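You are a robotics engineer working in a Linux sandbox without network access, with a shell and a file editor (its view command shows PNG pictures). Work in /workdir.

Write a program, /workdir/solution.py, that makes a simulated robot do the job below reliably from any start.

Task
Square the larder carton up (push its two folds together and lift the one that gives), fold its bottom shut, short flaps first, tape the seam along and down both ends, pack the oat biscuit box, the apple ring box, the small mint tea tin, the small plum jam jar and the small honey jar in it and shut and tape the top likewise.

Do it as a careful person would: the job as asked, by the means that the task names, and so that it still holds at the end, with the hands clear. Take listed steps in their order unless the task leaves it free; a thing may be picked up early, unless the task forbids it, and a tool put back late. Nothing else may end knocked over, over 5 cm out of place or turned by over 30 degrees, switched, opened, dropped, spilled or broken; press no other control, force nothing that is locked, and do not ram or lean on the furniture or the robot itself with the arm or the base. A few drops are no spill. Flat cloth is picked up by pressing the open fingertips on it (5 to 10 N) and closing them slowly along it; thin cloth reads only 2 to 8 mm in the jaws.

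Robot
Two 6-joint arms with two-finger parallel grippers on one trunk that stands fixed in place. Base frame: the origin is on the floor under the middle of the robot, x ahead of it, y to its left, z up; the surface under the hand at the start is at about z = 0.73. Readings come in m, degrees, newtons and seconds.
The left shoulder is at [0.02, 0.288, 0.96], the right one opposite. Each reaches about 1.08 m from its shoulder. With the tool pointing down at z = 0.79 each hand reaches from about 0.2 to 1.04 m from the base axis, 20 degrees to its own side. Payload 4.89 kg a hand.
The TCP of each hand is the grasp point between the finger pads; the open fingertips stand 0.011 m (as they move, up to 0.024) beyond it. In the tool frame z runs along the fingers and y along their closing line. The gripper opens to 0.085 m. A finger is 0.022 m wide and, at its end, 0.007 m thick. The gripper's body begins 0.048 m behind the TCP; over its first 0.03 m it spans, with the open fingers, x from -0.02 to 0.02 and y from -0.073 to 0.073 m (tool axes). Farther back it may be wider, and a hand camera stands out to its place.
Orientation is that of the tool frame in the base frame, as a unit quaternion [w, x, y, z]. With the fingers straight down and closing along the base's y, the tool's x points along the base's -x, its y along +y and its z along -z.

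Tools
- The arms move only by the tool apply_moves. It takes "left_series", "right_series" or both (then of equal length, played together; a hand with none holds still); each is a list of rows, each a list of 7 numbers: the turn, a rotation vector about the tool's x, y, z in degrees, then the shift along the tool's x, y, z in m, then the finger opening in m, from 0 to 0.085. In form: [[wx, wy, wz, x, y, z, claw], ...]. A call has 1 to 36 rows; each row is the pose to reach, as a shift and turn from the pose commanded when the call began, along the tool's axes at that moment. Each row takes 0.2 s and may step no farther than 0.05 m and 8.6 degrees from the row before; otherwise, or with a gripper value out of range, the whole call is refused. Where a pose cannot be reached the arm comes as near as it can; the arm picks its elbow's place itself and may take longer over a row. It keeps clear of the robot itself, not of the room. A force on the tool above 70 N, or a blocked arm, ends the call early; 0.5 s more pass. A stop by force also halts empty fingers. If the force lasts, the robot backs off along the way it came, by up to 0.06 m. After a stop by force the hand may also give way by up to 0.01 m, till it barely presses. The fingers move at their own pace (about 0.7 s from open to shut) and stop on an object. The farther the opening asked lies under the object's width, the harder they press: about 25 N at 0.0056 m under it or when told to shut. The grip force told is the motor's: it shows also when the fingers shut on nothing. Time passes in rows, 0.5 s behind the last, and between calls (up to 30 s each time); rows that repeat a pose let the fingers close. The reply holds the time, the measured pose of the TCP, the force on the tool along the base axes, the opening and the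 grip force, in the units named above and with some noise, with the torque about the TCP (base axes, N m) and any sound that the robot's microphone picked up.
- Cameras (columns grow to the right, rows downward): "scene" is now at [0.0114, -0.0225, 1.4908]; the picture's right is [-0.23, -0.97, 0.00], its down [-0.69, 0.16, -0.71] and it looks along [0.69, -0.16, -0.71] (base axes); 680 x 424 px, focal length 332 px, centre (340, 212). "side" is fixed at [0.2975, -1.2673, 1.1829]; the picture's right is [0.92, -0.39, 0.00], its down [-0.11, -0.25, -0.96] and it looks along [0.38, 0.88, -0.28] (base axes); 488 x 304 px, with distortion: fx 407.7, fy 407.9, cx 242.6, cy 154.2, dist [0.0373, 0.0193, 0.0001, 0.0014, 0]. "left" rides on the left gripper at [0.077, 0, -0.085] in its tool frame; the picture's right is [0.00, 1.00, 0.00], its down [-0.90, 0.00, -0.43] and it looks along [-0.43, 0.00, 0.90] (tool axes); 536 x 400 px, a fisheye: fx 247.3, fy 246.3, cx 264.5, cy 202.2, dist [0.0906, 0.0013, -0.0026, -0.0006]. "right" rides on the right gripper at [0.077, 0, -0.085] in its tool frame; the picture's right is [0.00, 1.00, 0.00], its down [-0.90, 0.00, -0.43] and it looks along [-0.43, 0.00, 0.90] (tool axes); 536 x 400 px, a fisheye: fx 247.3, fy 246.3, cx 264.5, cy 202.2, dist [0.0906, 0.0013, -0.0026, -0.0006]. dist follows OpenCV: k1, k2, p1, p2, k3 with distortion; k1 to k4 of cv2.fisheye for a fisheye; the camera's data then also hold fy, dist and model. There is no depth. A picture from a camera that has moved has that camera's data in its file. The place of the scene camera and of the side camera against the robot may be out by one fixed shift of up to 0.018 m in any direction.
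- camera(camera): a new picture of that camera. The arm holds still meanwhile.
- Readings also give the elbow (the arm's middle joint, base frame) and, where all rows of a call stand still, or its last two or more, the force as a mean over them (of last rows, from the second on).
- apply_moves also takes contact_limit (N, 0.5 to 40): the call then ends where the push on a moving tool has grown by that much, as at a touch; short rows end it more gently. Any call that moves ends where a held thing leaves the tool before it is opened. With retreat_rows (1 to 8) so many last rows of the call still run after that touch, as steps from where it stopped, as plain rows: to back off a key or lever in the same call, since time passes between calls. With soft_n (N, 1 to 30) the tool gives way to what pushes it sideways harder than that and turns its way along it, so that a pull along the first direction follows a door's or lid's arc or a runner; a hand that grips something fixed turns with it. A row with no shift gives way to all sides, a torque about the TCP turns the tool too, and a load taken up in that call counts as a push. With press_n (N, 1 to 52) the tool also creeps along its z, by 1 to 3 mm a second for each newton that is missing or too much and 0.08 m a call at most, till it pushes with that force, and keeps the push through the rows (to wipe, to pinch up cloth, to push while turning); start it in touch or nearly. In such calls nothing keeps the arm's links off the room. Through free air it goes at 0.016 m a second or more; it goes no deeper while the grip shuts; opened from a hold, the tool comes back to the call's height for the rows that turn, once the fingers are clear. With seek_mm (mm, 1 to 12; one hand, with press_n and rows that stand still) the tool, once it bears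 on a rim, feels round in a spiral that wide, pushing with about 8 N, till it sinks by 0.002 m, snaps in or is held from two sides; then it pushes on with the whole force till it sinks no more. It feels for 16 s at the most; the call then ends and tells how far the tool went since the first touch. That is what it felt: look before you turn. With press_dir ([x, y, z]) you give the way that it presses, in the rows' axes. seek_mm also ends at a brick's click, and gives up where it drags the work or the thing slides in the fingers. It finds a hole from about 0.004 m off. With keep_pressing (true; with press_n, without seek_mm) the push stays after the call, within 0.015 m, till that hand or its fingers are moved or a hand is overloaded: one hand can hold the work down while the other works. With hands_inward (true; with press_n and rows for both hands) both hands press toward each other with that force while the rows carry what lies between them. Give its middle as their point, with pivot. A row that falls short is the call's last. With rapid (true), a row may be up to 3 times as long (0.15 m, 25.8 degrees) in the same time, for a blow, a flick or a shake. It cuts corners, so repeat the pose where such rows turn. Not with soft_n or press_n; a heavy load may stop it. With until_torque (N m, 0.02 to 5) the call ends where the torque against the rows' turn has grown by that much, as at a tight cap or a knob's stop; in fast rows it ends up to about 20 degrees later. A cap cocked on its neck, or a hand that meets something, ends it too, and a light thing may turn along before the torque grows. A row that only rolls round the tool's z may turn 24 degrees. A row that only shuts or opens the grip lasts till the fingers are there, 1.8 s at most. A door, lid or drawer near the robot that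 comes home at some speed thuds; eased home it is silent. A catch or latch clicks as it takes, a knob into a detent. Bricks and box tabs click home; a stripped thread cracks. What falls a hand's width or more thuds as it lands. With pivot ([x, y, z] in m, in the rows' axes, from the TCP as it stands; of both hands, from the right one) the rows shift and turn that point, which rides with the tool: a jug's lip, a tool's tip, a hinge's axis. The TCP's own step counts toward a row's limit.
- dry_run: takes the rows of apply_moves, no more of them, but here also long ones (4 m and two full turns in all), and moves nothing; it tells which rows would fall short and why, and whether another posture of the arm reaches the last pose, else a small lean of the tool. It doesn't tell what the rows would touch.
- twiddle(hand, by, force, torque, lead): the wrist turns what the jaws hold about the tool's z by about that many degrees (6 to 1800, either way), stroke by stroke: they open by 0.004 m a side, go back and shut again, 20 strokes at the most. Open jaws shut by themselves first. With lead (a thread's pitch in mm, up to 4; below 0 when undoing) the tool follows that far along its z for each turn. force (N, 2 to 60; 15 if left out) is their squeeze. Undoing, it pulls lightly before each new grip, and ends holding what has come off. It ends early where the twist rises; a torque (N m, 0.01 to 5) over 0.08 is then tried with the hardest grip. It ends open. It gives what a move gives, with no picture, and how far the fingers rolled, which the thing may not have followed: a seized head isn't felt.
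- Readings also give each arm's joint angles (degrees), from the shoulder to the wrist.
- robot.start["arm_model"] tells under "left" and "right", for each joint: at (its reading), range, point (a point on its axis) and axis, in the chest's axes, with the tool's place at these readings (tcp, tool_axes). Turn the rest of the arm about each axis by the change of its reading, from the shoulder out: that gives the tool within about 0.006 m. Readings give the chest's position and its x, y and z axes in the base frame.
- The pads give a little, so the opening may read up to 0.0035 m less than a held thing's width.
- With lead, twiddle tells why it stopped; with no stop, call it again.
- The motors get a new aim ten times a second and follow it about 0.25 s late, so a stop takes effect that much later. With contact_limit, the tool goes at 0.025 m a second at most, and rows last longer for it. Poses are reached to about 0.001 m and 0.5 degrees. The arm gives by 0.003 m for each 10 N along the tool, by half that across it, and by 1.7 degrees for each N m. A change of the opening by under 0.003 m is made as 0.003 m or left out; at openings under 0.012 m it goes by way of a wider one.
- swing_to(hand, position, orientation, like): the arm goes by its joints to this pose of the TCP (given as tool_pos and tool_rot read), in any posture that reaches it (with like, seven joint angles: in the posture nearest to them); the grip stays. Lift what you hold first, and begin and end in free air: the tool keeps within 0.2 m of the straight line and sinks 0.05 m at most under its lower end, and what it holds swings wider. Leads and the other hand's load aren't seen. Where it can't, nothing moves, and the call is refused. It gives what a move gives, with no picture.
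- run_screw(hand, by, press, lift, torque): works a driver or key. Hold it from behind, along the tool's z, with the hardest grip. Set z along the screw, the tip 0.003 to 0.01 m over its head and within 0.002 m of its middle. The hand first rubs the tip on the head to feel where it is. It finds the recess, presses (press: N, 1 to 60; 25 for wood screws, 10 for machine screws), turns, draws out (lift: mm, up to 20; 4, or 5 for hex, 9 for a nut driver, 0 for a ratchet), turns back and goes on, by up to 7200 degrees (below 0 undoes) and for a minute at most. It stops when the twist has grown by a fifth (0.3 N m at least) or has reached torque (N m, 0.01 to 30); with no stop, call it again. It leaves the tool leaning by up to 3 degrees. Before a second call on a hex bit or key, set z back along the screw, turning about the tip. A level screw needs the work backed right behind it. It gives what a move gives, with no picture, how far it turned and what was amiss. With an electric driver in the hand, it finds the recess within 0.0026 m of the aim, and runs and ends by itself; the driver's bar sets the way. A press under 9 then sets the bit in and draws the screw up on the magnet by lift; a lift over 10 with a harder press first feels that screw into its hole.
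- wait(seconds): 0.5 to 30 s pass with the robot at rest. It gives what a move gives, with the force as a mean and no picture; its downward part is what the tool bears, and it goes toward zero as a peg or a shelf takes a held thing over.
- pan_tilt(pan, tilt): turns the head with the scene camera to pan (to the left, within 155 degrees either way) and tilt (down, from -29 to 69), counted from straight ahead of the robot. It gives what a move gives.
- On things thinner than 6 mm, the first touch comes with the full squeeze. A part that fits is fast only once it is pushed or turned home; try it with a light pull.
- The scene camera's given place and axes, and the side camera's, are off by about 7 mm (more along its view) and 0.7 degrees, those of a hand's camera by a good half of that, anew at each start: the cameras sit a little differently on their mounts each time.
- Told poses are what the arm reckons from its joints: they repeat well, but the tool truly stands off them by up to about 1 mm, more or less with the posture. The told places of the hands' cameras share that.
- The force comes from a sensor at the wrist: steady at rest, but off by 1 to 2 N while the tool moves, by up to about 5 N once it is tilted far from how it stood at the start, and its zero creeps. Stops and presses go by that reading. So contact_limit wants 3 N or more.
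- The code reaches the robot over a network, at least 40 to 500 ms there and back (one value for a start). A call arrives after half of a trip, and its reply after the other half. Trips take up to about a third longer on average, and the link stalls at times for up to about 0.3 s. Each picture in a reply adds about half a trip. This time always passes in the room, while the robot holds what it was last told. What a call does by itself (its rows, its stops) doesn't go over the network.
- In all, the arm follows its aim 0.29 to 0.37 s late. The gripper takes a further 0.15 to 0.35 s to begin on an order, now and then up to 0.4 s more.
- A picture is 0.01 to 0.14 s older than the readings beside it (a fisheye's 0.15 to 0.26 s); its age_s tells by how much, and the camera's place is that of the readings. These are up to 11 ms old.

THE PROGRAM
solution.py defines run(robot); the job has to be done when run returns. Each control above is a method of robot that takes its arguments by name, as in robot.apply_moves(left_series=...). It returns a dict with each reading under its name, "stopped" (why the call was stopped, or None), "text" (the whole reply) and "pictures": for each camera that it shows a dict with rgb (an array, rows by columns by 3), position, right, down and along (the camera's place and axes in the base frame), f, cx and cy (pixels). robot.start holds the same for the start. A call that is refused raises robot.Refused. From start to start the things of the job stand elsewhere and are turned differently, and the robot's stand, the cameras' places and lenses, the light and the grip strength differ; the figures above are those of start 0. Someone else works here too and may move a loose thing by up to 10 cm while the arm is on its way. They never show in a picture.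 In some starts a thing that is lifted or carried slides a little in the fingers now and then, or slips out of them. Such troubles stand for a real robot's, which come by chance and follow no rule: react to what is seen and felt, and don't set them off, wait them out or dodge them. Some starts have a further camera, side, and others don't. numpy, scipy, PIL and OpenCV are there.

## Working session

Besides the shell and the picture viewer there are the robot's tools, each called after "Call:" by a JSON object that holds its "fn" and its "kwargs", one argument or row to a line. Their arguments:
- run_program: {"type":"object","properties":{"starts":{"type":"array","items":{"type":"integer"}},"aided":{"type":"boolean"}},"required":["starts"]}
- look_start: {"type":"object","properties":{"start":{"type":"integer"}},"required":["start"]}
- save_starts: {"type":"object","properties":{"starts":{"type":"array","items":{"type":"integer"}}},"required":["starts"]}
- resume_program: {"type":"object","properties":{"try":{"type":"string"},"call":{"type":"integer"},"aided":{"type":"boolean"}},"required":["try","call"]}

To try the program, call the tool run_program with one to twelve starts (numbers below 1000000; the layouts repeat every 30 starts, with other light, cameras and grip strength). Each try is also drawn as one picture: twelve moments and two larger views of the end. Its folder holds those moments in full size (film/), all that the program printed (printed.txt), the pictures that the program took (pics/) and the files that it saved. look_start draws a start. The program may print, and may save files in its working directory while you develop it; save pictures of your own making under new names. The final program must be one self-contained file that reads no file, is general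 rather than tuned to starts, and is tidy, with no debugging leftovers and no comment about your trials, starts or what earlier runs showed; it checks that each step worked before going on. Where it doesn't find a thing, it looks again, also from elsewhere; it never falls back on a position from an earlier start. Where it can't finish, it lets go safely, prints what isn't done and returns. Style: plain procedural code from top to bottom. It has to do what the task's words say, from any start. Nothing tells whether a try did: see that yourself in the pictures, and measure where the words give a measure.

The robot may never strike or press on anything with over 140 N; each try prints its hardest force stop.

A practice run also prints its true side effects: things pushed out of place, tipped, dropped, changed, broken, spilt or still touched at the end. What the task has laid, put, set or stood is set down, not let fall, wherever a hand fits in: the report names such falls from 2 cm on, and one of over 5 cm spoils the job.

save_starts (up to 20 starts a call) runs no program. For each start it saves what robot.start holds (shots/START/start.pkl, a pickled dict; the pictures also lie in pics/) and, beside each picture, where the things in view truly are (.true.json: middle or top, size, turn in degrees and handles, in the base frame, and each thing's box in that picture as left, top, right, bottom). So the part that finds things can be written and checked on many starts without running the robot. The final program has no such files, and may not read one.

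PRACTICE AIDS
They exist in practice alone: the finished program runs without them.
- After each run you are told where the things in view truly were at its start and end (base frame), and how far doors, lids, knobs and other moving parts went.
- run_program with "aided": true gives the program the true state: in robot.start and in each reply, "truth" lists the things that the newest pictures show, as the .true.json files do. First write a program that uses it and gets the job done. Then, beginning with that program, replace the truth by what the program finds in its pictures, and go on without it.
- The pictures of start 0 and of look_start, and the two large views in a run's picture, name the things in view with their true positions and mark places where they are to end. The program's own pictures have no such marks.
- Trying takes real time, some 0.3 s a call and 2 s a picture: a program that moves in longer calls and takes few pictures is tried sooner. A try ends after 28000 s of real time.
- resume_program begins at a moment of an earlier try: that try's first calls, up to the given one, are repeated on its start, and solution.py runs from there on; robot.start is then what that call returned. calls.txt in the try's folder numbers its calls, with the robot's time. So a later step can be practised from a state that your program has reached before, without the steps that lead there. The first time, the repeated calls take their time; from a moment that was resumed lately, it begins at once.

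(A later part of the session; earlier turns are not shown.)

```bash
cd /workdir; cat src/e_tape.py
```

```text
# ---------------------------------------------------------------- taping

def tool_in_gun(slant):
    return frame([sin(slant), 0, -cos(slant)], X)


def find_gun():
    guess = STATE['gun']
    for swivel in (20, -80, 150, 35):
        view = look('right', placed([0, 0, 0.05], guess), 0.27, swivel)
        pose, score = search(view, GUN, guess, 0.12, 40, 0.006)
        note('gun', pose, score, view=view, body=GUN)
        if score > 0.55 and np.linalg.norm(pose[:2] - guess[:2]) < 0.05:
            STATE['gun'] = pose
            return pose
        guess = pose if score > 0.55 else find_on_table('tape gun', GUN, 0, 180)
    raise Failed('the tape gun is not to be seen')


def gun_lift(pose, slant, grip, pulls):
    """The nearest place to this pose where the arm can tip the gun up on its nose and lift it, and the aims for that."""
    home = level(BASE['right'] - placed(grip, pose))

    def way(place, draw):
        start, aims = placed(grip, place), []
        for angle in np.linspace(0, 65, 25):
            gun = rot(UP, place[2]) @ rot(Y, angle)
            aims.append((start - (gun @ (GUN_NOSE - grip))[2] * UP + home * draw * angle / 65, gun @ tool_in_gun(slant), 0.0))
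        hanging = rot(UP, place[2]) @ rot(Y, 90) @ tool_in_gun(slant)
        spot = BASE['right'] - 0.52 * home
        return aims + [shifted(aims[-1], 0.03 * UP + 0.01 * home), (A([*spot[:2], TABLE + 0.31]), hanging, 0.0)]

    for pull, twist in sorted(product(pulls, range(-16, 17, 4)), key=lambda change: change[0] / 0.03 + abs(change[1]) / 16):
        place = pose + [*pull * home[:2], twist]
        for draw in np.arange(0, 0.25, 0.02):
            aims = way(place, draw)
            if reaches('right', *aims):
                return place, aims
    raise Failed('the tape gun\'s place is out of reach')


def swivel_to(axes):
    """Turn the right hand about the upright to about these axes, the way round that its wrist allows."""
    position, now, opening = STATE['right']
    ahead = np.degrees(np.arctan2(axes[1, 1], axes[0, 1]) - np.arctan2(now[1, 1], now[0, 1])) % 360

    def way(angle):
        return [(position, rot(UP, part) @ now, opening) for part in np.linspace(0, angle, 30)]
    move('right', *way(first_in_reach('right', sorted((ahead, ahead - 360), key=abs), way)))


def take_gun():
    pose = find_gun()
    way = gun_lift(pose, GUN_SLANT, GUN_GRIP, [0])[1]
    grasp = placed(GUN_GRIP, pose, TABLE + GUN_MIDDLE), way[0][1], 0.05
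    travel('right', shifted(grasp, -0.07 * grasp[1][:, 2] + 0.02 * UP), 0.95)
    if move('right', shifted(grasp, -0.04 * grasp[1][:, 2]), grasp, step=0.005, hold=2, touch=10):
        raise Failed('the fingers met something on the way to the gun\'s handle')
    width = set_jaws('right', 0)
    note('gun grip', width, force('right'))
    if not 0.015 < width < 0.027:
        raise Failed('the gun\'s handle is not in the jaws')
    STATE.setdefault('gun place', pose + STATE['gun offset'])
    STATE['put down'], STATE['gun grip'] = {'right': return_gun}, (GUN_SLANT, GUN_GRIP)
    move('right', *way, step=0.02, hold=2)


def gun_in_hand():
    """Whether the roll is seen in the hand. From it follow the tool's slant against the gun and the gripped point."""
    view = snap('right')
    position, axes, _ = read_aim('right')

    def roll(v):
        gun = axes @ tool_in_gun(v[0]).T
        return {layer: [position + (parts[0] - GUN_MIDDLE * UP - v[1:]) @ gun.T - TABLE * UP] for layer, parts in GUN.items()}
    fit = np.append(*STATE['gun grip'])
    for gap in (16, 6, 2):
        fit = polish(lambda v: agreement(view, roll(v), np.zeros(3), gap), fit, gap * A([0.2, 4e-4, 2e-4, 4e-4]))
    seen = agreement(view, roll(fit), np.zeros(3)) > 0.5
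    note('in hand', fit[0], fit[1:] * 1000, agreement(view, roll(fit), np.zeros(3)), view=view, pose=np.zeros(3), body=roll(fit))
    if seen:
        STATE['gun grip'] = fit[0], fit[1:]
    return seen


def return_gun():
    gun_in_hand()
    place, way = gun_lift(STATE['gun place'], *STATE['gun grip'], (0, 0.01, 0.02, 0.03))
    move('right', (way[-1][0], *STATE['right'][1:]), step=0.03)
    swivel_to(way[-1][1])
    move('right', *way[::-1], step=0.02, hold=1)
    note('gun down', force('right'), place - STATE['gun place'])
    STATE['put down'], STATE['gun'], STATE['gun offset'] = {}, place, STATE.pop('gun place') - place
    set_jaws('right', 0.05)
    nudge('right', -0.06 * STATE['right'][1][:, 2] + 0.02 * UP, step=0.02)


def hold_flaps(pose, end):
    """Press both long flaps shut with the left hand's fingers, which follow the flaps inward."""
    ex = axes_of(pose)[0]

    def holder(lean, angle, up=0.0):
        point = placed([-0.07, 0, LONG_CREASE + 0.051 * cos(angle) + CARD * sin(angle) + up], pose, MIDDLE[end])
        opening = 2 * (HALF_Y - 0.051 * sin(angle) + CARD * cos(angle))
        return tip_at(point, frame(sin(lean) * ex - cos(lean) * UP, -UP), opening, (0.011, 0))

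    lean = first_in_reach('left', range(40, 60, 3), lambda a: [holder(a, 45, 0.045), holder(a, 90)])
    travel('left', holder(lean, 45, 0.045))
    unloaded = force('left')
    move('left', *[holder(lean, angle, -0.004 * (angle - 45) / 45) for angle in range(45, 91, 3)], step=0.01)
    move('left', holder(lean, 90, -0.012), step=0.003, hold=2)
    press_down(unloaded, 18, 'long flaps held')


def hold_beside_seam(pose, end):
    """Move the left hand off the seam, onto the carton's far edge, leaning out of the gun's way."""
    def holder(choice, up):
        lean, x, bearing = choice
        point = placed([x, 0.062, LONG_CREASE + CARD + up], pose, MIDDLE[end])
        toward = rot(UP, pose[2] - bearing) @ X
        axes = frame(sin(lean) * toward - cos(lean) * UP, np.cross(UP, toward))
        return tip_at(point, axes, 0, (0, -0.007 * np.sign(axes[2, 1])))

    choice = first_in_reach('left', product((48, 56, 64), (-0.055, -0.075, -0.095), range(50, 15, -4)), lambda c: [holder(c, 0.02), holder(c, 0)])
    nudge('left', 0.02 * UP, step=0.005)
    move('left', holder(choice, 0.02), step=0.02, hold=2)
    unloaded = force('left')
    move('left', holder(choice, -0.01), step=0.004, hold=2)
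    press_down(unloaded, 20, 'carton held')


def slit(view, pose, end, xs, ys):
    """How strongly the dark line of an untaped seam shows at these places on the carton's top."""
    points = placed(box(xs, ys, [LONG_CREASE + CARD]), pose, MIDDLE[end]).reshape(len(xs), len(ys), 3)
    right, seam, left = (sample(view, 'bright', points + aside * axes_of(pose)[1]) for aside in (-0.004, 0, 0.004))
    return np.nan_to_num(np.clip(np.minimum(left, right) - seam, 0, 1))


def seam_offset(pose, end, tape_web):
    """How far the seam lies to the side of the gun's tape, as the left hand's camera sees them."""
    view = snap('left')
    shifts = np.arange(-0.024, 0.024, 0.0005)
    dark = slit(view, pose, end, np.arange(-0.1, 0.03, 0.003), shifts).mean(0)
    tape = agreement(view, tape_web, np.zeros(3), 2, shifts=shifts[:, None, None] * axes_of(pose)[1])
    note('seam', shifts[dark.argmax()], dark.max(), 'tape', shifts[tape.argmax()], tape.max(), view=view, body=tape_web, pose=np.zeros(3))
    return shifts[dark.argmax()] - shifts[tape.argmax()] if dark.max() > 0.25 and tape.max() > 0.25 else 0


def roller(x, z, facing, lean, push, gap=0.0):
    """The aim that presses the gun's roller on a point of the seam's path. It allows for the give of arm and grip.

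    The point lies x along the seam and z over it, on a face turned up from the far end wall by facing.
    """
    (pose, end), (slant, grip) = STATE['taping'], STATE['gun grip']
    ex, ey = axes_of(pose)
    normal, back = cos(facing) * ex + sin(facing) * UP, sin(facing) * ex - cos(facing) * UP
    nose = sin(lean) * ex - cos(lean) * UP
    gun = np.column_stack([nose, np.cross(-ey, nose), -ey])
    lever = gun @ (ROLLER - grip)
    load = push * (normal + 0.25 * back)
    swing = unit(np.cross(ey, lever))
    give = 0.0004 * (load - 4.5 * UP) + 0.0018 * np.dot(load - 1.9 * UP, swing) * swing
    centre = placed([x, 0, LONG_CREASE + CARD + z], pose, MIDDLE[end]) + (ROLLER_RADIUS + gap) * normal
    return centre + STATE['path shift'] - give - lever, gun @ tool_in_gun(slant), 0.0


def hover(*station):
    STATE['station'] = station
    move('right', roller(*station, 0, 0.012), step=0.015, hold=2)
    STATE['unloaded'] = force('right')


def roll(*stations):
    STATE['station'], STATE['heard'] = stations[-1][:4], ''
    if move('right', *[roller(*station) for station in stations], step=0.004, turn=4, hold=2, touch=20):
        raise Failed('the tape gun is caught on the carton')
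    note('roll', stations[-1], (force('right') - STATE['unloaded']) @ rot(UP, STATE['taping'][0][2]), STATE['reply']['right_width'], STATE['path shift'] @ rot(UP, STATE['taping'][0][2]) * 1000)


def settle(x, z, facing, lean, push):
    """Press the roller on one point, and shift the whole path until the push there is as planned."""
    normal = cos(facing) * axes_of(STATE['taping'][0])[0] + sin(facing) * UP
    give = np.dot(roller(x, z, facing, lean, 0)[0] - roller(x, z, facing, lean, 1)[0], normal)
    for _ in range(5):
        roll((x, z, facing, lean, push))
        excess = np.dot(force('right') - STATE['unloaded'], normal) - push
        STATE['path shift'] = STATE['path shift'] + np.clip(excess * give, -0.005, 0.005) * normal
        if abs(excess) < 2:
            return
    raise Failed('the carton is not felt under the roller')


def lift_off():
    x, z, facing, lean = STATE['station']
    above = roller(x, 0.07, facing, 15, 0, 0.035)
    move('right', roller(x, z, facing, lean, 0, 0.03), step=0.008)
    move('right', above, shifted(above, -0.15 * axes_of(STATE['taping'][0])[1]), step=0.02)


def tab_laid(end, wall):
    """Whether tape has been heard to come off the roll on this end wall."""
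    if 'rip' in STATE['heard']:
        STATE['tabs'].add((end, wall))
    return (end, wall) in STATE['tabs']


def lay_strip(pose, end):
    """Roll one strip up the far end wall, along the seam and down the near end wall, and cut it."""
    ex, ey = axes_of(pose)
    edge = HALF_X + CARD
    STATE['path shift'] = STATE['path shift'] - 0.04 * ey
    hover(0.095, 0, 90, 28)
    settle(0.095, 0, 90, 28, 7)
    nudge('right', 0.02 * UP, step=0.01)
    STATE['path shift'] = STATE['path shift'] + 0.04 * ey - 0.001 * UP
    lean = first_in_reach('right', (-20, -10, 0), lambda a: [roller(edge, z, 0, a, 0, 0.02) for z in (0.02, -TAB)])
    move('right', roller(edge, 0.02, 0, lean, 0, 0.015), step=0.02)
    for aside in (0, 0.007, -0.014):
        STATE['path shift'] = STATE['path shift'] + aside * ey
        hover(edge, -TAB, 0, lean)
        settle(edge, -TAB, 0, lean, 5)
        roll((edge, -TAB, 0, lean, 8), (edge, 0.035 - TAB, 0, lean, 8))
        if tab_laid(end, 'far'):
            break
        nudge('right', 0.02 * ex, step=0.01)
    else:
        raise Failed('the tape does not take')
    roll(*[(edge, 0, facing, lean + (10 - lean) * facing / 90, 7.5) for facing in range(0, 91, 15)])
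    for x, lean in ((0.1, 19), (0.07, 30), (0.02, 30)):
        settle(x, 0, 90, lean, 9)
    roll((0.02, 0, 90, 30, 6))
    hold_beside_seam(pose, end)
    for x, lean in ((0.02, 30), (-0.035, 42), (-0.09, 55)):
        settle(x, 0, 90, lean, 8.5)
    roll((-edge, 0, 90, 60, 7.5), (-edge - 0.015, 0, 90, 62, 5))
    STATE['path shift'] = STATE['path shift'] - 0.004 * ex
    roll((-edge, -0.014, 180, 62, 0, 0.004), (-edge, -0.017, 180, 62, 3))
    settle(-edge, -0.017, 180, 62, 6.5)
    roll((-edge, -TAB, 180, 62, 8))
    tab_laid(end, 'near')
    for lean in (50, 42, 34):
        roll((-edge, -TAB, 180, lean, 6))
        if 'snap' in STATE['heard']:
            break


def tape_seam(pose, end):
    STATE['taping'], STATE['path shift'] = (pose, end), np.zeros(3)
    swivel_to(roller(0, 0, 90, 0, 0)[1])
    if not gun_in_hand():
        raise Failed('the tape gun is not seen in the hand')
    slant, grip = STATE['gun grip']
    move('right', *[roller(HALF_X, 0, 90, 0, 0, gap) for gap in (0.06, 0.015)], step=0.03, hold=2)
    position, axes, _ = read_aim('right')
    web = [position + (part - grip) @ (axes @ tool_in_gun(slant).T).T - TABLE * UP for part in TAPE_WEB]
    STATE['path shift'] = seam_offset(pose, end, {'tape': web}) * axes_of(pose)[1]
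    try:
        lay_strip(pose, end)
    finally:
        if STATE['put down']:
            lift_off()
    nudge('left', 0.03 * UP, step=0.01)


def check_tape(end):
    pose = find_carton(partial(standing_carton, end, 0, 90, 90, 90, 90))[0]
    view = snap('right')
    bare = slit(view, pose, end, np.arange(-0.099, 0.1, 0.002), np.arange(-0.01, 0.01, 0.0005)).reshape(10, 10, -1).mean(1).max()
    band = sample(view, 'orange', placed(box(np.arange(-0.1, 0.1, 0.02), [0, 0.04], [LONG_CREASE + CARD]), pose, MIDDLE[end]))
    note('taped', bare, np.max(band[::2] - band[1::2]))
    if bare > 0.3 or not np.any(band[::2] - band[1::2] > 0.2):
        raise Failed('the seam is not taped all along')
    if (end, 'near') not in STATE['tabs']:
        raise Failed('the tape does not go down the near end')


def tape(end):
    pose = find_carton(partial(standing_carton, end, 0, 86, 86), (46, 46), (90, 90))[0]
    park('right')
    hold_flaps(pose, end)
    pose = find_carton(partial(standing_carton, end, 0, 90, 90, 90, 90))[0]
    take_gun()
    checkpoint('gun in hand', pose=pose)
    tape_seam(pose, end)
    park('left')
    return_gun()
    check_tape(end)
```

```bash
cd /workdir; cat src/f_pack.py src/g_run.py; cat dev.py
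```

```text
# ---------------------------------------------------------------- packing

def over_carton(point):
    return np.all(np.abs((point[:2] - STATE['carton'][:2]) @ rot(UP, STATE['carton'][2])[:2, :2]) < [HALF_X, HALF_Y])


def glance_at_goods(names, spot, swivel):
    """Look down on a spot and note which of these goods show there, outside the carton. Gives the first of them or None."""
    view = look('right', A([*spot[:2], TABLE + 0.06]), 0.26, swivel)
    seen = find_goods(blotted(view, placed(corners_of(standing_carton('top')), STATE['carton'])), names, spot)
    note('goods', {n: (t['pose'], t['stand'], t['size'][2], t['score']) for n, t in seen.items()})
    for name, thing in seen.items():
        if thing['score'] > 0.75 or name not in STATE['goods']:
            STATE['goods'][name], STATE['last seen'][name] = thing, thing['pose']
    return seen.get(names[0])


def look_at_goods(names):
    """Find the first of these goods in the middle of a picture: where it last was, or else in widening rings."""
    last = STATE['last seen'][names[0]]
    rings = [last + radius * rot(UP, angle) @ X for radius in (0.17, 0.36) for angle in range(0, 360, 60)]
    for spot, swivel in [(last, 35), (last, -80)] + [(spot, 35) for spot in rings if distance_to(STATE['table']['top'], spot) < 0.02]:
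        for _ in range(2):
            thing = glance_at_goods(names, spot, swivel)
            if thing is None:
                break
            if thing['score'] > 0.72 and apart(thing, {'pose': spot}) < 0.05:
                return thing
            spot = thing['pose']
    raise Failed(f'the {names[0]} is not to be seen')


def room(hand, aim, name):
    """The least gap from the hand and the arm to the carton, the leaflet and the goods but this one."""
    half = aim[2] / 2
    own = np.vstack([box([-0.011, 0.011], [-half - 0.009, half + 0.009], [0.015]), box([-0.012, 0.012], [-half - 0.031, half + 0.031], [-0.028]),
                     box([-0.018, 0.018], [-0.07, 0.07], [-0.08]), box([-0.058, 0.06, 0.1], [-0.018, 0.018], [-0.088, -0.115])])
    bends = np.vstack([skeleton(hand, joints_for(hand, *aim[:2]))[0][:-1], aim[0] - 0.135 * aim[1][:, 2]])
    points = np.vstack([aim[0] + own @ aim[1].T, *np.linspace(bends[:-1], bends[1:], 8)])
    blocks = [(STATE['carton'], A([HALF_X + 0.008, HALF_Y + 0.008, 0.18]))]
    blocks += [(other['pose'], other['size'] * ([0.5, 0.5, 1] if other['turn'] else [0.45, 0.45, 1]) + other['stand'] * UP)
               for other in STATE['goods'].values() if other['name'] != name]
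    gaps = [np.linalg.norm(np.maximum(np.abs((points - placed([0, 0, 0], pose)) @ rot(UP, pose[2])) - sizes, 0), axis=1) for pose, sizes in blocks]
    gaps.append(np.hypot(distance_to(STATE['table']['leaflet'], points), np.maximum(0, points[:, 2] - TABLE - 0.27)))
    return np.min(np.min(gaps, axis=0) - 0.04 * (np.arange(len(points)) >= len(own)))


def grasp_of(thing, yaw, lean, tilt=0, slack=0.02):
    """The aim to grip a thing: leaning about the jaws' closing line, tilted across it, the jaws so much wider than it."""
    ahead = rot(UP, thing['pose'][2] + yaw) @ X
    axes = rot(ahead, tilt) @ frame(-UP, ahead) @ rot(Y, -lean)
    tips = placed([0, 0, thing['stand'] + thing['grip'] - 3e-4 * abs(tilt)], thing['pose'])
    return tip_at(tips, axes, thing['size'][1])[0], axes, thing['size'][1] + slack


def grips(hand, thing, leans, tilts=(0,), slacks=(0.02, 0.008)):
    """Each grip that is in reach and has room, the roomiest and most upright first."""
    ranked = []
    for grip in product(range(0, 360, 2 * thing['turn'] or 15), leans, tilts, slacks):
        aim = grasp_of(thing, *grip)
        if reaches(hand, aim, shifted(aim, 0.08 * UP)):
            gap = room(hand, aim, thing['name'])
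            if gap > 0.25 * grip[3] - 0.001:
                awkward = 3e-4 * abs(grip[1]) + 1e-3 * abs(grip[2]) + 1e-5 * abs(joints_for(hand, *aim[:2])[5])
                ranked.append((awkward - min(gap, 0.015) - 2 * grip[3], grip))
    return [grip for _, grip in sorted(ranked)]


def packing_leans(name):
    """Leans about the jaws' closing line that keep the hand's body inside the end flaps."""
    return (12, 18, 24) if PLACES[name][0] else (-8, -13, -18)


def pick(hand, thing, grip):
    """Grip one of the goods after a last close look, boxes lightly. Gives its foot's place in the tool's axes."""
    name = thing['name']
    travel(hand, (*shifted(grasp_of(thing, *grip), 0.08 * UP)[:2], OPEN))
    view = snap(hand)
    seen = max((match(view, thing, looks, thing['pose'], 0.028, min(thing['turn'], 8)) for looks in thing['looks']), key=lambda t: t['score'])
    note('close look', name, seen['pose'], seen['pose'] - thing['pose'], seen['score'], seen['stand'], grip, view=view, body=on_stand(thing['looks'][0], seen['stand']))
    if seen['score'] < 0.6 or apart(seen, thing) > 0.02:
        raise Failed(f'the {name} is no longer where it was')
    thing = seen if hand == 'right' else thing
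    grasp = grasp_of(thing, *grip)
    move(hand, shifted(grasp, 0.035 * UP), step=0.02)
    if move(hand, grasp, step=0.005, touch=6):
        raise Failed(f'the fingers met something on the way to the {name}')
    asked = thing['size'][1] - (0.005 if 'box' in name else 0.008)
    width = set_jaws(hand, asked)
    note('grip', width, STATE['reply'][hand + '_grip_force'])
    if not asked + 0.001 < width < asked + 0.016:
        set_jaws(hand, grasp[2])
        raise Failed(f'the {name} is not in the jaws')
    STATE['put down'] = {hand: partial(set_down, hand, name, grasp)}
    nudge(hand, 0.08 * UP, step=0.015)
    return grasp[1].T @ (placed([0, 0, thing['stand']], thing['pose']) - grasp[0])


def let_go(hand, name):
    STATE['put down'], STATE['last seen'][name] = {}, STATE[hand][0]
    set_jaws(hand, STATE['reply'][hand + '_width'] + 0.008)


def set_down(hand, name, aim):
    travel(hand, (aim[0] + 0.03 * UP, aim[1], STATE[hand][2]), max(1.0, STATE[hand][0][2]))
    if not nudge(hand, -0.048 * UP, step=0.002, touch=4):
        raise Failed(f'nothing was felt under the {name}')
    let_go(hand, name)
    nudge(hand, 0.08 * UP, step=0.015)


def packing_aim(thing, foot, lean, up):
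    """The aim with the thing this high over its place. Low down the hand tips toward the middle, to clear the long flaps."""
    pose = STATE['carton']
    ex = axes_of(pose)[0]
    x, side = PLACES[thing['name']]
    tilt = np.interp(up, [0.09, 0.17], [thing['aside'] * 600, 0])
    axes = rot(ex, tilt * side) @ frame(-UP, ex if x <= 0 else -ex) @ rot(Y, -lean)
    y = side * (thing['aside'] + thing['grip'] * sin(tilt))
    return placed([x, y, up + thing['size'][1] / 2 * sin(tilt)], pose, FLOOR) - axes @ foot, axes, STATE['right'][2]


def put_in_carton(thing, foot, lean):
    name, aim = thing['name'], partial(packing_aim, thing, foot, lean)
    travel('right', aim(0.19), aim(0.2)[0][2])
    if move('right', *map(aim, (0.17, 0.13, 0.09, 0.012)), step=0.006, touch=6) and STATE['right'][0][2] > aim(0.035)[0][2]:
        raise Failed(f'the {name} met something on the way into the carton')
    nudge('right', 0.003 * (PLACES[name][1] * axes_of(STATE['carton'])[1] + UP))
    touched = nudge('right', -0.033 * UP, step=0.002, touch=4)
    note('set', name, touched, STATE['right'][0] - aim(0)[0], force('right'))
    if not touched or STATE['right'][0][2] > aim(0.03)[0][2]:
        raise Failed(f'the floor was not felt under the {name}')
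    let_go('right', name)
    nudge('right', 0.025 * UP, step=0.005)
    move('right', *map(aim, (0.045, 0.09, 0.13, 0.17)), step=0.02)


def move_to_bare_table(thing, table):
    """Set one of the goods down where the right hand can take it for packing. Tells whether there was a way."""
    name, pose = thing['name'], thing['pose']
    foot = box([-1, 0, 1], [-1, 1], [0]) * thing['size'] / 2
    spots = table['grid'][::2, ::2].reshape(-1, 3)
    spots = spots[(distance_to(~table['bare'], spots) > 0.05) & (np.linalg.norm(spots - BASE['right'], axis=1) < 0.97)]
    places = [A([*spot[:2], pose[2] + turn]) for spot in sorted(spots, key=lambda s: np.linalg.norm(s[:2] - pose[:2])) for turn in (0, 45, -45, 90, -90)]
    places = [place for place in places if distance_to(~table['bare'], placed(foot, place)).min() > 0.027]
    for tilts, hand in product(((0,), (-20, 20)), ('left', 'right')):
        for grip, place in product(grips(hand, thing, range(-48, 49, 8), tilts)[:12], places[:1000]):
            there = dict(thing, pose=place, stand=0)
            aim = grasp_of(there, *grip[:2])
            if reaches(hand, aim, shifted(aim, 0.1 * UP)) and room(hand, aim, name) > 0.015 and all(
                    grips('right', dict(there, pose=place + [0.01, 0.01, error]), packing_leans(name), slacks=[0.02]) for error in (-5, 5)):
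                pick(hand, thing, grip)
                set_down(hand, name, aim)
                STATE['goods'][name] = there
                park('left')
                return True
    return False


def make_way(thing):
    """Bring a thing within reach or, where others crowd it, move the nearest of them."""
    table = table_map(next(scene_views()))
    others = [other for other in STATE['goods'].values() if other['name'] != thing['name'] and apart(thing, other) < 0.12]
    if not any(move_to_bare_table(other, table) for other in [thing] + sorted(others, key=partial(apart, thing))):
        raise Failed(f'the {thing["name"]} cannot be gripped')


def fell_into_carton(name):
    """Whether a thing that was last over the carton is seen in it."""
    if not over_carton(STATE['last seen'][name]):
        return False
    inside = find_goods(look('right', placed([0, 0, 0.06], STATE['carton']), 0.33), PLACES, STATE['carton'])
    return name in inside and over_carton(inside[name]['pose'])


def pack_first(names):
    for _ in range(4):
        thing = look_at_goods(names)
        for grip in grips('right', thing, packing_leans(names[0])):
            try:
                return put_in_carton(thing, pick('right', thing, grip), grip[1])
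            finally:
                STATE['last seen'][names[0]] = STATE['right'][0]
        make_way(thing)
    raise Failed(f'the {names[0]} cannot be gripped for packing')


def pack(names):
    find_carton(partial(standing_carton, 'top'))
    if not fell_into_carton(names[0]):
        pack_first(names)
    del STATE['goods'][names[0]]


# ---------------------------------------------------------------- the job

def survey():
    calibrate()
    STATE['gun'] = find_on_table('tape gun', GUN, 0, 180)
    STATE['table'] = table = table_map(snap('scene'))
    STATE['work'] = choose_work_place(table, STATE['carton'])
    red = table['grid'][table['red']]
    if not len(red):
        raise Failed('the goods are not to be seen')
    STATE['last seen'] = dict.fromkeys(PLACES, min(red, key=lambda spot: np.linalg.norm(red - spot, axis=1).sum()))
    note('survey', STATE['gun'], STATE['work'], STATE['last seen']['honey jar'])


STEPS = [
    ('find the carton, the tape gun and the goods', survey),
    ('square the carton up', square_up),
    ('stand it bottom up', partial(stand_up, 'bottom')),
    ('fold the bottom shut', partial(fold_flaps, 'bottom')),
    ('tape the bottom', partial(tape, 'bottom')),
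    ('tip the carton over', tip_over),
    ('stand it top up', partial(stand_up, 'top')),
    *[('pack the ' + name, partial(pack, list(PLACES)[i:])) for i, name in enumerate(PLACES)],
    ('fold the top shut', partial(fold_flaps, 'top')),
    ('tape the top', partial(tape, 'top')),
    ('take the hands away', partial(park, 'left', 'right')),
]


def begin(robot):
    STATE.update({'robot': robot, 'reply': robot.start, 'put down': {}, 'heard': '', 'tabs': set(), 'push': 43, 'shoves': [], 'goods': {},
                  'gun offset': np.zeros(3), 'scene shift': np.zeros(3), 'mount': {camera: np.zeros(6) for camera in ('scene', *BASE)}})
    for hand in BASE:
        STATE[hand] = (None, None, OPEN)
        STATE[hand] = read_aim(hand)


def worked(name, step):
    try:
        step()
    except (Failed, STATE['robot'].Refused) as trouble:
        print(f'{name}: {trouble}')
        return False
    return True


def lower_and_open(hand):
    nudge(hand, (TABLE - STATE[hand][0][2]) * UP, step=0.005, touch=4)
    set_jaws(hand, STATE['reply'][hand + '_width'] + 0.015)


def withdraw(hand):
    position, axes, opening = STATE[hand]
    if position[2] < CLEAR - 0.05:
        move(hand, (position - 0.03 * axes[:, 2] + 0.005 * UP, axes, opening), step=0.01)
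    park(hand)


def swing_home(hand):
    position, axes, _ = parking(hand)
    STATE['reply'] = STATE['robot'].swing_to(hand=hand, position=position.tolist(), orientation=np.roll(Rotation.from_matrix(axes).as_quat(), 1).tolist(),
                                             like=np.insert(joints_for(hand, position, axes), 2, 0).tolist())
    STATE[hand] = read_aim(hand)


def back_off():
    """After a failure: put down what is held and take the hands away."""
    for hand in BASE:
        for _ in range(2):
            if hand in STATE['put down']:
                worked('put down', STATE['put down'][hand])
        if STATE['put down'].pop(hand, None):
            worked('let go', partial(lower_and_open, hand))
        if not worked('take the hand away', partial(withdraw, hand)):
            worked('swing the hand away', partial(swing_home, hand))


def run(robot):
    begin(robot)
    for done, (name, step) in enumerate(STEPS):
        for _ in range(4):
            if worked(name, step):
                break
            back_off()
        else:
            print('Not done:', '; '.join(name for name, _ in STEPS[done:-1]))
            return
    print('The carton is packed and taped shut.')


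def note(*args, **kw):
    pass


def checkpoint(*args, **kw):
    pass
import sys, os, pickle, time, traceback, glob, re
sys.path.insert(0, '/workdir')
import numpy as np, cv2
from PIL import Image
import main as M
from main import STATE, A
np.set_printoptions(suppress=True, precision=4, linewidth=200)
LOG = open('log.txt', 'w')
say = print
def print(*a, **k):
    say(*a, file=LOG, flush=True)
    if D.get('loud'): say(*a, flush=True)
D = {'n': 0, 'truth': {}, 'shots': {}, 'sounds': [], 'k': 0}

class Proxy:
    def __init__(self, robot):
        self.robot, self.start, self.Refused = robot, robot.start, robot.Refused
    def __getattr__(self, name):
        def call(**kw):
            r = getattr(self.robot, name)(**kw)
            if name != 'dry_run': D['n'] += 1
            D['t'] = r.get('time_s', D.get('t'))
            m = re.search(r'heard[^:]*: ?([^\n]*)', r.get('text', ''))
            if m: D['sounds'].append(m.group(1)[:60])
            if name == 'apply_moves' and re.search('short|reach|limit|itself', r['text']) and not r.get('stopped'): print(f"  #{D['n']} TEXT", r['text'][:300].replace('\n', ' '))
            if r.get('stopped') and 'as much as' not in r['stopped']: print(f"  #{D['n']} STOP", r['stopped'][:200])
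            if name == 'camera' and r.get('truth'):
                t = r['truth']; D['truth'] = {x['name']: x for x in (t['things'] if isinstance(t, dict) else t)}
                for n, x in D['truth'].items():
                    if 'now' in x or 'goal' in n or 'inside' in n or 'centre' not in x: continue
                    was = D.setdefault('was', {}).get(n); D['was'][n] = x['centre']
                    if was and np.linalg.norm(np.subtract(was, x['centre'])) > 0.006: print(f"     moved {n[-12:]} by {fmt(np.subtract(x['centre'], was))} to {x['centre']} {x.get('yaw')} {x.get('tilt')}")
            return r
        return call

def fmt(v):
    if isinstance(v, (float, np.floating)): return f'{v:.4g}' if abs(v) < 1 else f'{v:.1f}'
    if isinstance(v, np.ndarray): return '[' + ' '.join(fmt(float(np.round(x, 4))) for x in v.ravel()) + ']'
    if isinstance(v, (list, tuple)): return '(' + ' '.join(map(fmt, v)) + ')'
    if isinstance(v, dict): return '{' + ', '.join(f'{k[:5]}:{fmt(x)}' for k, x in v.items()) + '}'
    return str(v)

def hinges():
    T = D['truth']
    return ' '.join(f"{''.join(w[0] for w in n.split()[2:])}={t['now']:.0f}" for n, t in sorted(T.items()) if 'now' in t) + ' ' + \
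        ' '.join(f"{t['centre']} {t['yaw']} {t['tilt']}" for n, t in T.items() if n == 'larder carton')

def overlay(view, body, pose):
    im = view['rgb'].copy()
    for parts in body.values():
        c, r = M.pixels(view, sum(M.outline(view, [M.placed(p, pose) for p in parts], 0.5, 100)) / 2)
        for a, b in zip(c, r): cv2.circle(im, (int(round(a)), int(round(b))), 0, (255, 0, 255), -1)
    return im

def shoot(*cams):
    for c in cams:
        if c in STATE['robot'].start.get('pictures', {}) or c != 'side':
            try: STATE['robot'].camera(camera=c)
            except Exception as e: print('no', c)
            if D['truth'] and c == 'scene': print('     truth', hinges())

def note(tag, *vals, view=None, body=None, pose=None, image=None):
    snd = (' heard: ' + ' | '.join(D['sounds'])) if D['sounds'] else ''
    D['sounds'] = []
    if tag == 'arrived' and np.linalg.norm(vals[1]) < 2.5 and np.linalg.norm(vals[2]) < 0.6: D['sounds'] = [snd[8:]] if snd else []; return
    print(f"  #{D['n']} {D.get('t', 0):.0f}s {tag}:", *map(fmt, vals), snd, flush=True)
    if view is not None:
        if pose is None: pose = next(v for v in vals if isinstance(v, np.ndarray))
        image = overlay(view, body, pose)
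        if D['truth'] and tag in ('carton',): print('     truth', hinges())
        for name in ['tape gun'] * (tag == 'gun') + [v for v in vals if isinstance(v, str)]:
            for n, t in D['truth'].items():
                if name in n and 'goal' not in n: print('     truth', n, t.get('centre'), t.get('yaw'))
    if image is not None:
        Image.fromarray(image).save(f"o_{D['n']:03d}_{tag.replace(' ', '_')}.png")
    shoot(*D['shots'].get(tag, ()))

def checkpoint(tag, **kw):
    pickle.dump(({k: v for k, v in STATE.items() if k not in ('robot', 'reply')}, D['n'], D['k'], kw), open(f"state_{D['n']}.pkl", 'wb'))
    print(f"== {tag} (call {D['n']}, {D.get('t', 0):.0f}s, cpu {time.process_time():.0f})", flush=True)

develop = M.develop
M.develop = lambda p: dict(develop(p), rgb=p['rgb'])
M.note, M.checkpoint = note, checkpoint

def start(robot, resume=None, shots={}, loud=False):
    D['loud'] = loud
    M.begin(Proxy(robot)) if not resume else None
    D['shots'] = shots
    if resume:
        run, n = resume
        state, D['n'], D['k'], kw = pickle.load(open(glob.glob(f'/workdir/runs/{run}*/state_{n}.pkl')[0], 'rb'))
        STATE.update({'heard': '', 'put down': {}, 'tabs': set(), 'push': 43, 'shoves': [], 'goods': {}, 'gun offset': np.zeros(3), **state}, robot=Proxy(robot), reply=robot.start)
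        return kw

def steps(until=None):
    while D['k'] < len(M.STEPS):
        name, step = M.STEPS[D['k']]
        checkpoint(name)
        if name == until: return
        for _ in range(4):
            if attempt(step, name): break
            M.back_off()
        else:
            say('GAVE UP', name); return
        D['k'] += 1
    checkpoint('end'); say('DONE', D.get('t'))

def attempt(step, name=''):
    try:
        step()
        return True
    except Exception as e:
        at = ' '.join(f'{f.name}:{f.lineno}' for f in traceback.extract_tb(e.__traceback__)[1:])
        print(f"FAILED at #{D['n']} {name}: {e!r} @{at}")
        if not D.get('loud'): say(f"#{D['n']} {name}: {str(e)[:90]}")
        for c in ('scene', 'left', 'right'):
            Image.fromarray(STATE['robot'].camera(camera=c)['pictures'][c]['rgb']).save(f"o_{D['n']:03d}_fail_{c}.png")
        print('     truth', hinges())
M.print = print

def where(tag, *hands):
    for h in hands or ('left', 'right'):
        p, R, _ = M.read_aim(h); r = STATE['reply']
        print(f"  #{D['n']} {tag} {h} p={fmt(p)} err={fmt((p - STATE[h][0]) * 1000)} rot={fmt(M.turn_between(STATE[h][1], R))} F={fmt(M.force(h))} w={r[h + '_width']} q={np.round(r[h + '_joint angles']).astype(int)}")

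def trace(*cams):
    play = M.play
    def traced(way, **kw):
        out = play(way, **kw)
        where('', *way[0]); shoot(*cams)
        return out
    M.play = traced

def dry(hand, *aims):
    p, R, _ = STATE[hand]
    rows = [[*M.turn_between(R, a[1]).tolist(), *(R.T @ (a[0] - p)).tolist(), float(a[2])] for a in aims]
    r = STATE['robot'].dry_run(**{hand + '_series': rows})
    return r.get('text', r) if isinstance(r, dict) else r
```

```bash
cd /workdir; ls runs | tail -15; ls runs/062_start7 | head -80; tail -70 runs/062_start7/log.txt | cut -c1-220
```

```text
059_start28
060_start28
061_start18
061_start19
061_start2
062_start0
062_start11
062_start13
062_start14
062_start16
062_start19
062_start23
062_start26
062_start3
062_start7
calls.txt
film
film.png
log.txt
o_015_carton.png
o_041_carton.png
o_043_carton.png
o_055_carton.png
o_057_carton.png
o_068_carton.png
o_084_fail_scene.png
o_085_fail_left.png
o_086_fail_right.png
o_091_carton.png
o_101_carton.png
o_103_carton.png
o_109_carton.png
o_111_gun.png
o_118_in_hand.png
o_120_seam.png
o_155_in_hand.png
o_163_carton.png
o_166_carton.png
o_167_fail_scene.png
o_168_fail_left.png
o_169_fail_right.png
o_172_carton.png
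o_174_carton.png
o_175_fail_scene.png
o_176_fail_left.png
o_177_fail_right.png
o_180_carton.png
o_181_fail_scene.png
o_182_fail_left.png
o_183_fail_right.png
o_186_carton.png
o_188_carton.png
o_189_fail_scene.png
o_190_fail_left.png
o_191_fail_right.png
pics
printed.txt
solution.py
state_0.pkl
state_101.pkl
state_116.pkl
state_13.pkl
state_164.pkl
state_41.pkl
state_55.pkl
     truth bbf=-0 btf=-0 bw=92 fbf=46 lbf=89 lw=88 rbf=84 rtf=-0 rw=88 [0.955, -0.286, 0.856] 135.0 90
  #95 332s edge of a long flap: 11.4 [0.5 0.3 11.2] 
  #96 340s long flap half shut: 5.2 [-0.3 0.1 5.0] 
  #97 345s long flap shut: 4.3 [1.7 1.4 4.1] 
  #101 361s carton: [0.8953 -0.3388 -46.2 1.9 93.4 88.8 44.1 48.7] 0.9378 
     truth bbf=48 btf=1 bw=91 fbf=43 lbf=87 lw=89 rbf=88 rtf=-0 rw=89 [0.952, -0.286, 0.856] 134.0 90
== tape the bottom (call 101, 361s, cpu 42)
  #103 371s carton: [0.8957 -0.3388 -46.2 44.3 48.3] 0.9026 
     truth bbf=48 btf=1 bw=91 fbf=43 lbf=87 lw=89 rbf=88 rtf=-0 rw=89 [0.952, -0.286, 0.856] 134.0 90
  #107 393s long flaps held: 17.6 [-0.5 0.2 16.7] 
  #109 399s carton: [0.897 -0.3411 -46.7] 0.8513 
     truth bbf=90 btf=1 bw=91 fbf=90 lbf=90 lw=89 rbf=90 rtf=-0 rw=89 [0.953, -0.288, 0.856] 133.0 90
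  #111 404s gun: [0.9557 -0.6751 -5.4] 0.92 
  #114 415s gun grip: 0.022 [2.9 -2.4 4.5] 
== gun in hand (call 116, 425s, cpu 46)
  #118 432s in hand: 41.1 [-56.3 -19.8 -1.8] 0.8057 
     moved lue tape gun by [0.439 0.133 0.095] to [1.003, -0.458, 1.081] -143.0 89
  #120 437s seam: 0.002 0.3684 tape -0.0015 0.6072 
     truth blue tape gun [1.003, -0.458, 1.081] -143.0
  #122 442s roll: (0.095 0 90 28 7) [-0.6382 0.0517 4.1] 0.022 [-0 -36.5 0] 
  #123 444s roll: (0.095 0 90 28 7) [-1.1 0.0391 8.3] 0.022 [-0 -36.5 -2.1] 
  #127 452s roll: (0.1134 -0.058 0 0 5) [7.1 0.0691 -0.3] 0.0223 [-0 3.5 -2.2] 
  #128 454s roll: (0.1134 -0.058 0 0 5) [3.7 -0.456 -0.4] 0.0223 [4.6 3.5 -2.2] 
  #129 457s roll: (0.1134 -0.023 0 0 8) [7.7 -0.6209 -1.7] 0.0229 [1.7 3.5 -2.2]  heard: rip
  #130 462s roll: (0.1134 0 90 10.0 7.5) [1.9 -0.5793 1.5] 0.0223 [1.7 3.5 -2.2]  heard: rip
  #131 466s roll: (0.1 0 90 19 9) [2.3 0.0673 6.9] 0.0223 [1.7 3.5 -2.2] 
  #132 467s roll: (0.1 0 90 19 9) [1.9 -0.3694 8.1] 0.0223 [1.7 3.5 -3.3] 
  #133 472s roll: (0.07 0 90 30 9) [2.3 -1.1 9.4] 0.0223 [1.7 3.5 -3.8]  heard: rip, rip
  #134 475s roll: (0.02 0 90 30 9) [2.7 -0.3441 9.6] 0.0223 [1.7 3.5 -3.5]  heard: rip, rip
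  #135 477s roll: (0.02 0 90 30 6) [1.6 -0.305 6.7] 0.0223 [1.7 3.5 -3.0] 
  #136 STOP stopped in row 4 (left hand): the held thing left the tool; the commanded pose is now the measured one
  #139 487s carton held: 14.1 [-1.7 0.9 14.1] 
  #140 488s carton held: 19.1 [-1.4 0 19.1] 
  #141 490s roll: (0.02 0 90 30 8.5) [1.3 -0.5276 8.1] 0.0223 [1.7 3.5 -3.0] 
  #142 496s roll: (-0.035 0 90 42 8.5) [3.4 -0.0404 8.2] 0.0223 [1.7 3.5 -3.3]  heard: rip, rip, rip
  #143 502s roll: (-0.09 0 90 55 8.5) [3.5 -0.3189 9.9] 0.0223 [1.7 3.5 -3.6]  heard: rip, rip
  #144 506s roll: (-0.1284 0 90 62 5) [2.7 -0.2028 -0.1] 0.022 [1.7 3.5 -1.5]  heard: rip
  #145 508s roll: (-0.1134 -0.017 180 62 3) [1.6 0.0463 0.2] 0.022 [-2.3 3.5 -1.5] 
  #146 510s roll: (-0.1134 -0.017 180 62 6.5) [-1.6 0.2364 -0.1] 0.022 [-2.3 3.5 -1.5]  heard: rip
  #147 511s roll: (-0.1134 -0.017 180 62 6.5) [-5.7 -0.027 0.7] 0.0223 [1.8 3.5 -1.5] 
  #148 514s roll: (-0.1134 -0.058 180 62 8) [-5.7 -0.0998 0.9] 0.0223 [2.5 3.5 -1.5]  heard: rip, rip
  #149 518s roll: (-0.1134 -0.058 180 50 6) [-2.0 -0.2731 -0.9] 0.0223 [2.5 3.5 -1.5] 
  #150 520s roll: (-0.1134 -0.058 180 42 6) [-5.3 -1.5 1.0] 0.0223 [2.5 3.5 -1.5]  heard: snap
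     moved lue tape gun by [-0.317 0.122 0.049] to [0.686, -0.336, 1.13] -55.0 88
  #155 536s in hand: 38.1 [-57.1 -17.3 -1.2] 0.8071 
  #159 556s gun down: [2.0 -0.9 1.5] [0 0 0] 
  #163 564s carton: [0.903 -0.3385 -44.5] 0.7395 
     truth bbf=90 btf=1 bw=91 fbf=90 lbf=90 lw=89 rbf=90 rtf=-0 rw=89 [0.957, -0.285, 0.856] 136.0 90
  #164 564s taped: 0.01631 0.7144 
== tip the carton over (call 164, 564s, cpu 49)
  #166 567s carton: [0.9029 -0.3395 -44.4] 0.7562 
     truth bbf=90 btf=1 bw=91 fbf=90 lbf=90 lw=89 rbf=90 rtf=-0 rw=89 [0.957, -0.285, 0.856] 136.0 90
FAILED at #166 tip the carton over: Failed('the right hand cannot reach') @tip_over:763 first_in_reach:150
     truth bbf=90 btf=1 bw=91 fbf=90 lbf=90 lw=89 rbf=90 rtf=-0 rw=89 [0.957, -0.285, 0.856] 136.0 90
  #172 580s carton: [0.9023 -0.3392 -44.5] 0.5088 
     truth bbf=90 btf=1 bw=91 fbf=90 lbf=90 lw=89 rbf=90 rtf=-0 rw=89 [0.957, -0.285, 0.856] 136.0 90
  #174 589s carton: [0.9026 -0.3385 -44.4] 0.7791 
     truth bbf=90 btf=1 bw=91 fbf=90 lbf=90 lw=89 rbf=90 rtf=-0 rw=89 [0.957, -0.285, 0.856] 136.0 90
FAILED at #174 tip the carton over: Failed('the right hand cannot reach') @tip_over:763 first_in_reach:150
     truth bbf=90 btf=1 bw=91 fbf=90 lbf=90 lw=89 rbf=90 rtf=-0 rw=89 [0.957, -0.285, 0.856] 136.0 90
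  #180 602s carton: [0.9026 -0.3394 -44.4] 0.7629 
     truth bbf=90 btf=1 bw=91 fbf=90 lbf=90 lw=89 rbf=90 rtf=-0 rw=89 [0.957, -0.285, 0.856] 136.0 90
FAILED at #180 tip the carton over: Failed('the right hand cannot reach') @tip_over:763 first_in_reach:150
     truth bbf=90 btf=1 bw=91 fbf=90 lbf=90 lw=89 rbf=90 rtf=-0 rw=89 [0.957, -0.285, 0.856] 136.0 90
  #186 615s carton: [0.9025 -0.3393 -44.5] 0.4944 
     truth bbf=90 btf=1 bw=91 fbf=90 lbf=90 lw=89 rbf=90 rtf=-0 rw=89 [0.957, -0.285, 0.856] 136.0 90
  #188 624s carton: [0.9031 -0.3386 -44.6] 0.7046 
     truth bbf=90 btf=1 bw=91 fbf=90 lbf=90 lw=89 rbf=90 rtf=-0 rw=89 [0.957, -0.285, 0.856] 136.0 90
FAILED at #188 tip the carton over: Failed('the right hand cannot reach') @tip_over:763 first_in_reach:150
     truth bbf=90 btf=1 bw=91 fbf=90 lbf=90 lw=89 rbf=90 rtf=-0 rw=89 [0.957, -0.285, 0.856] 136.0 90
```

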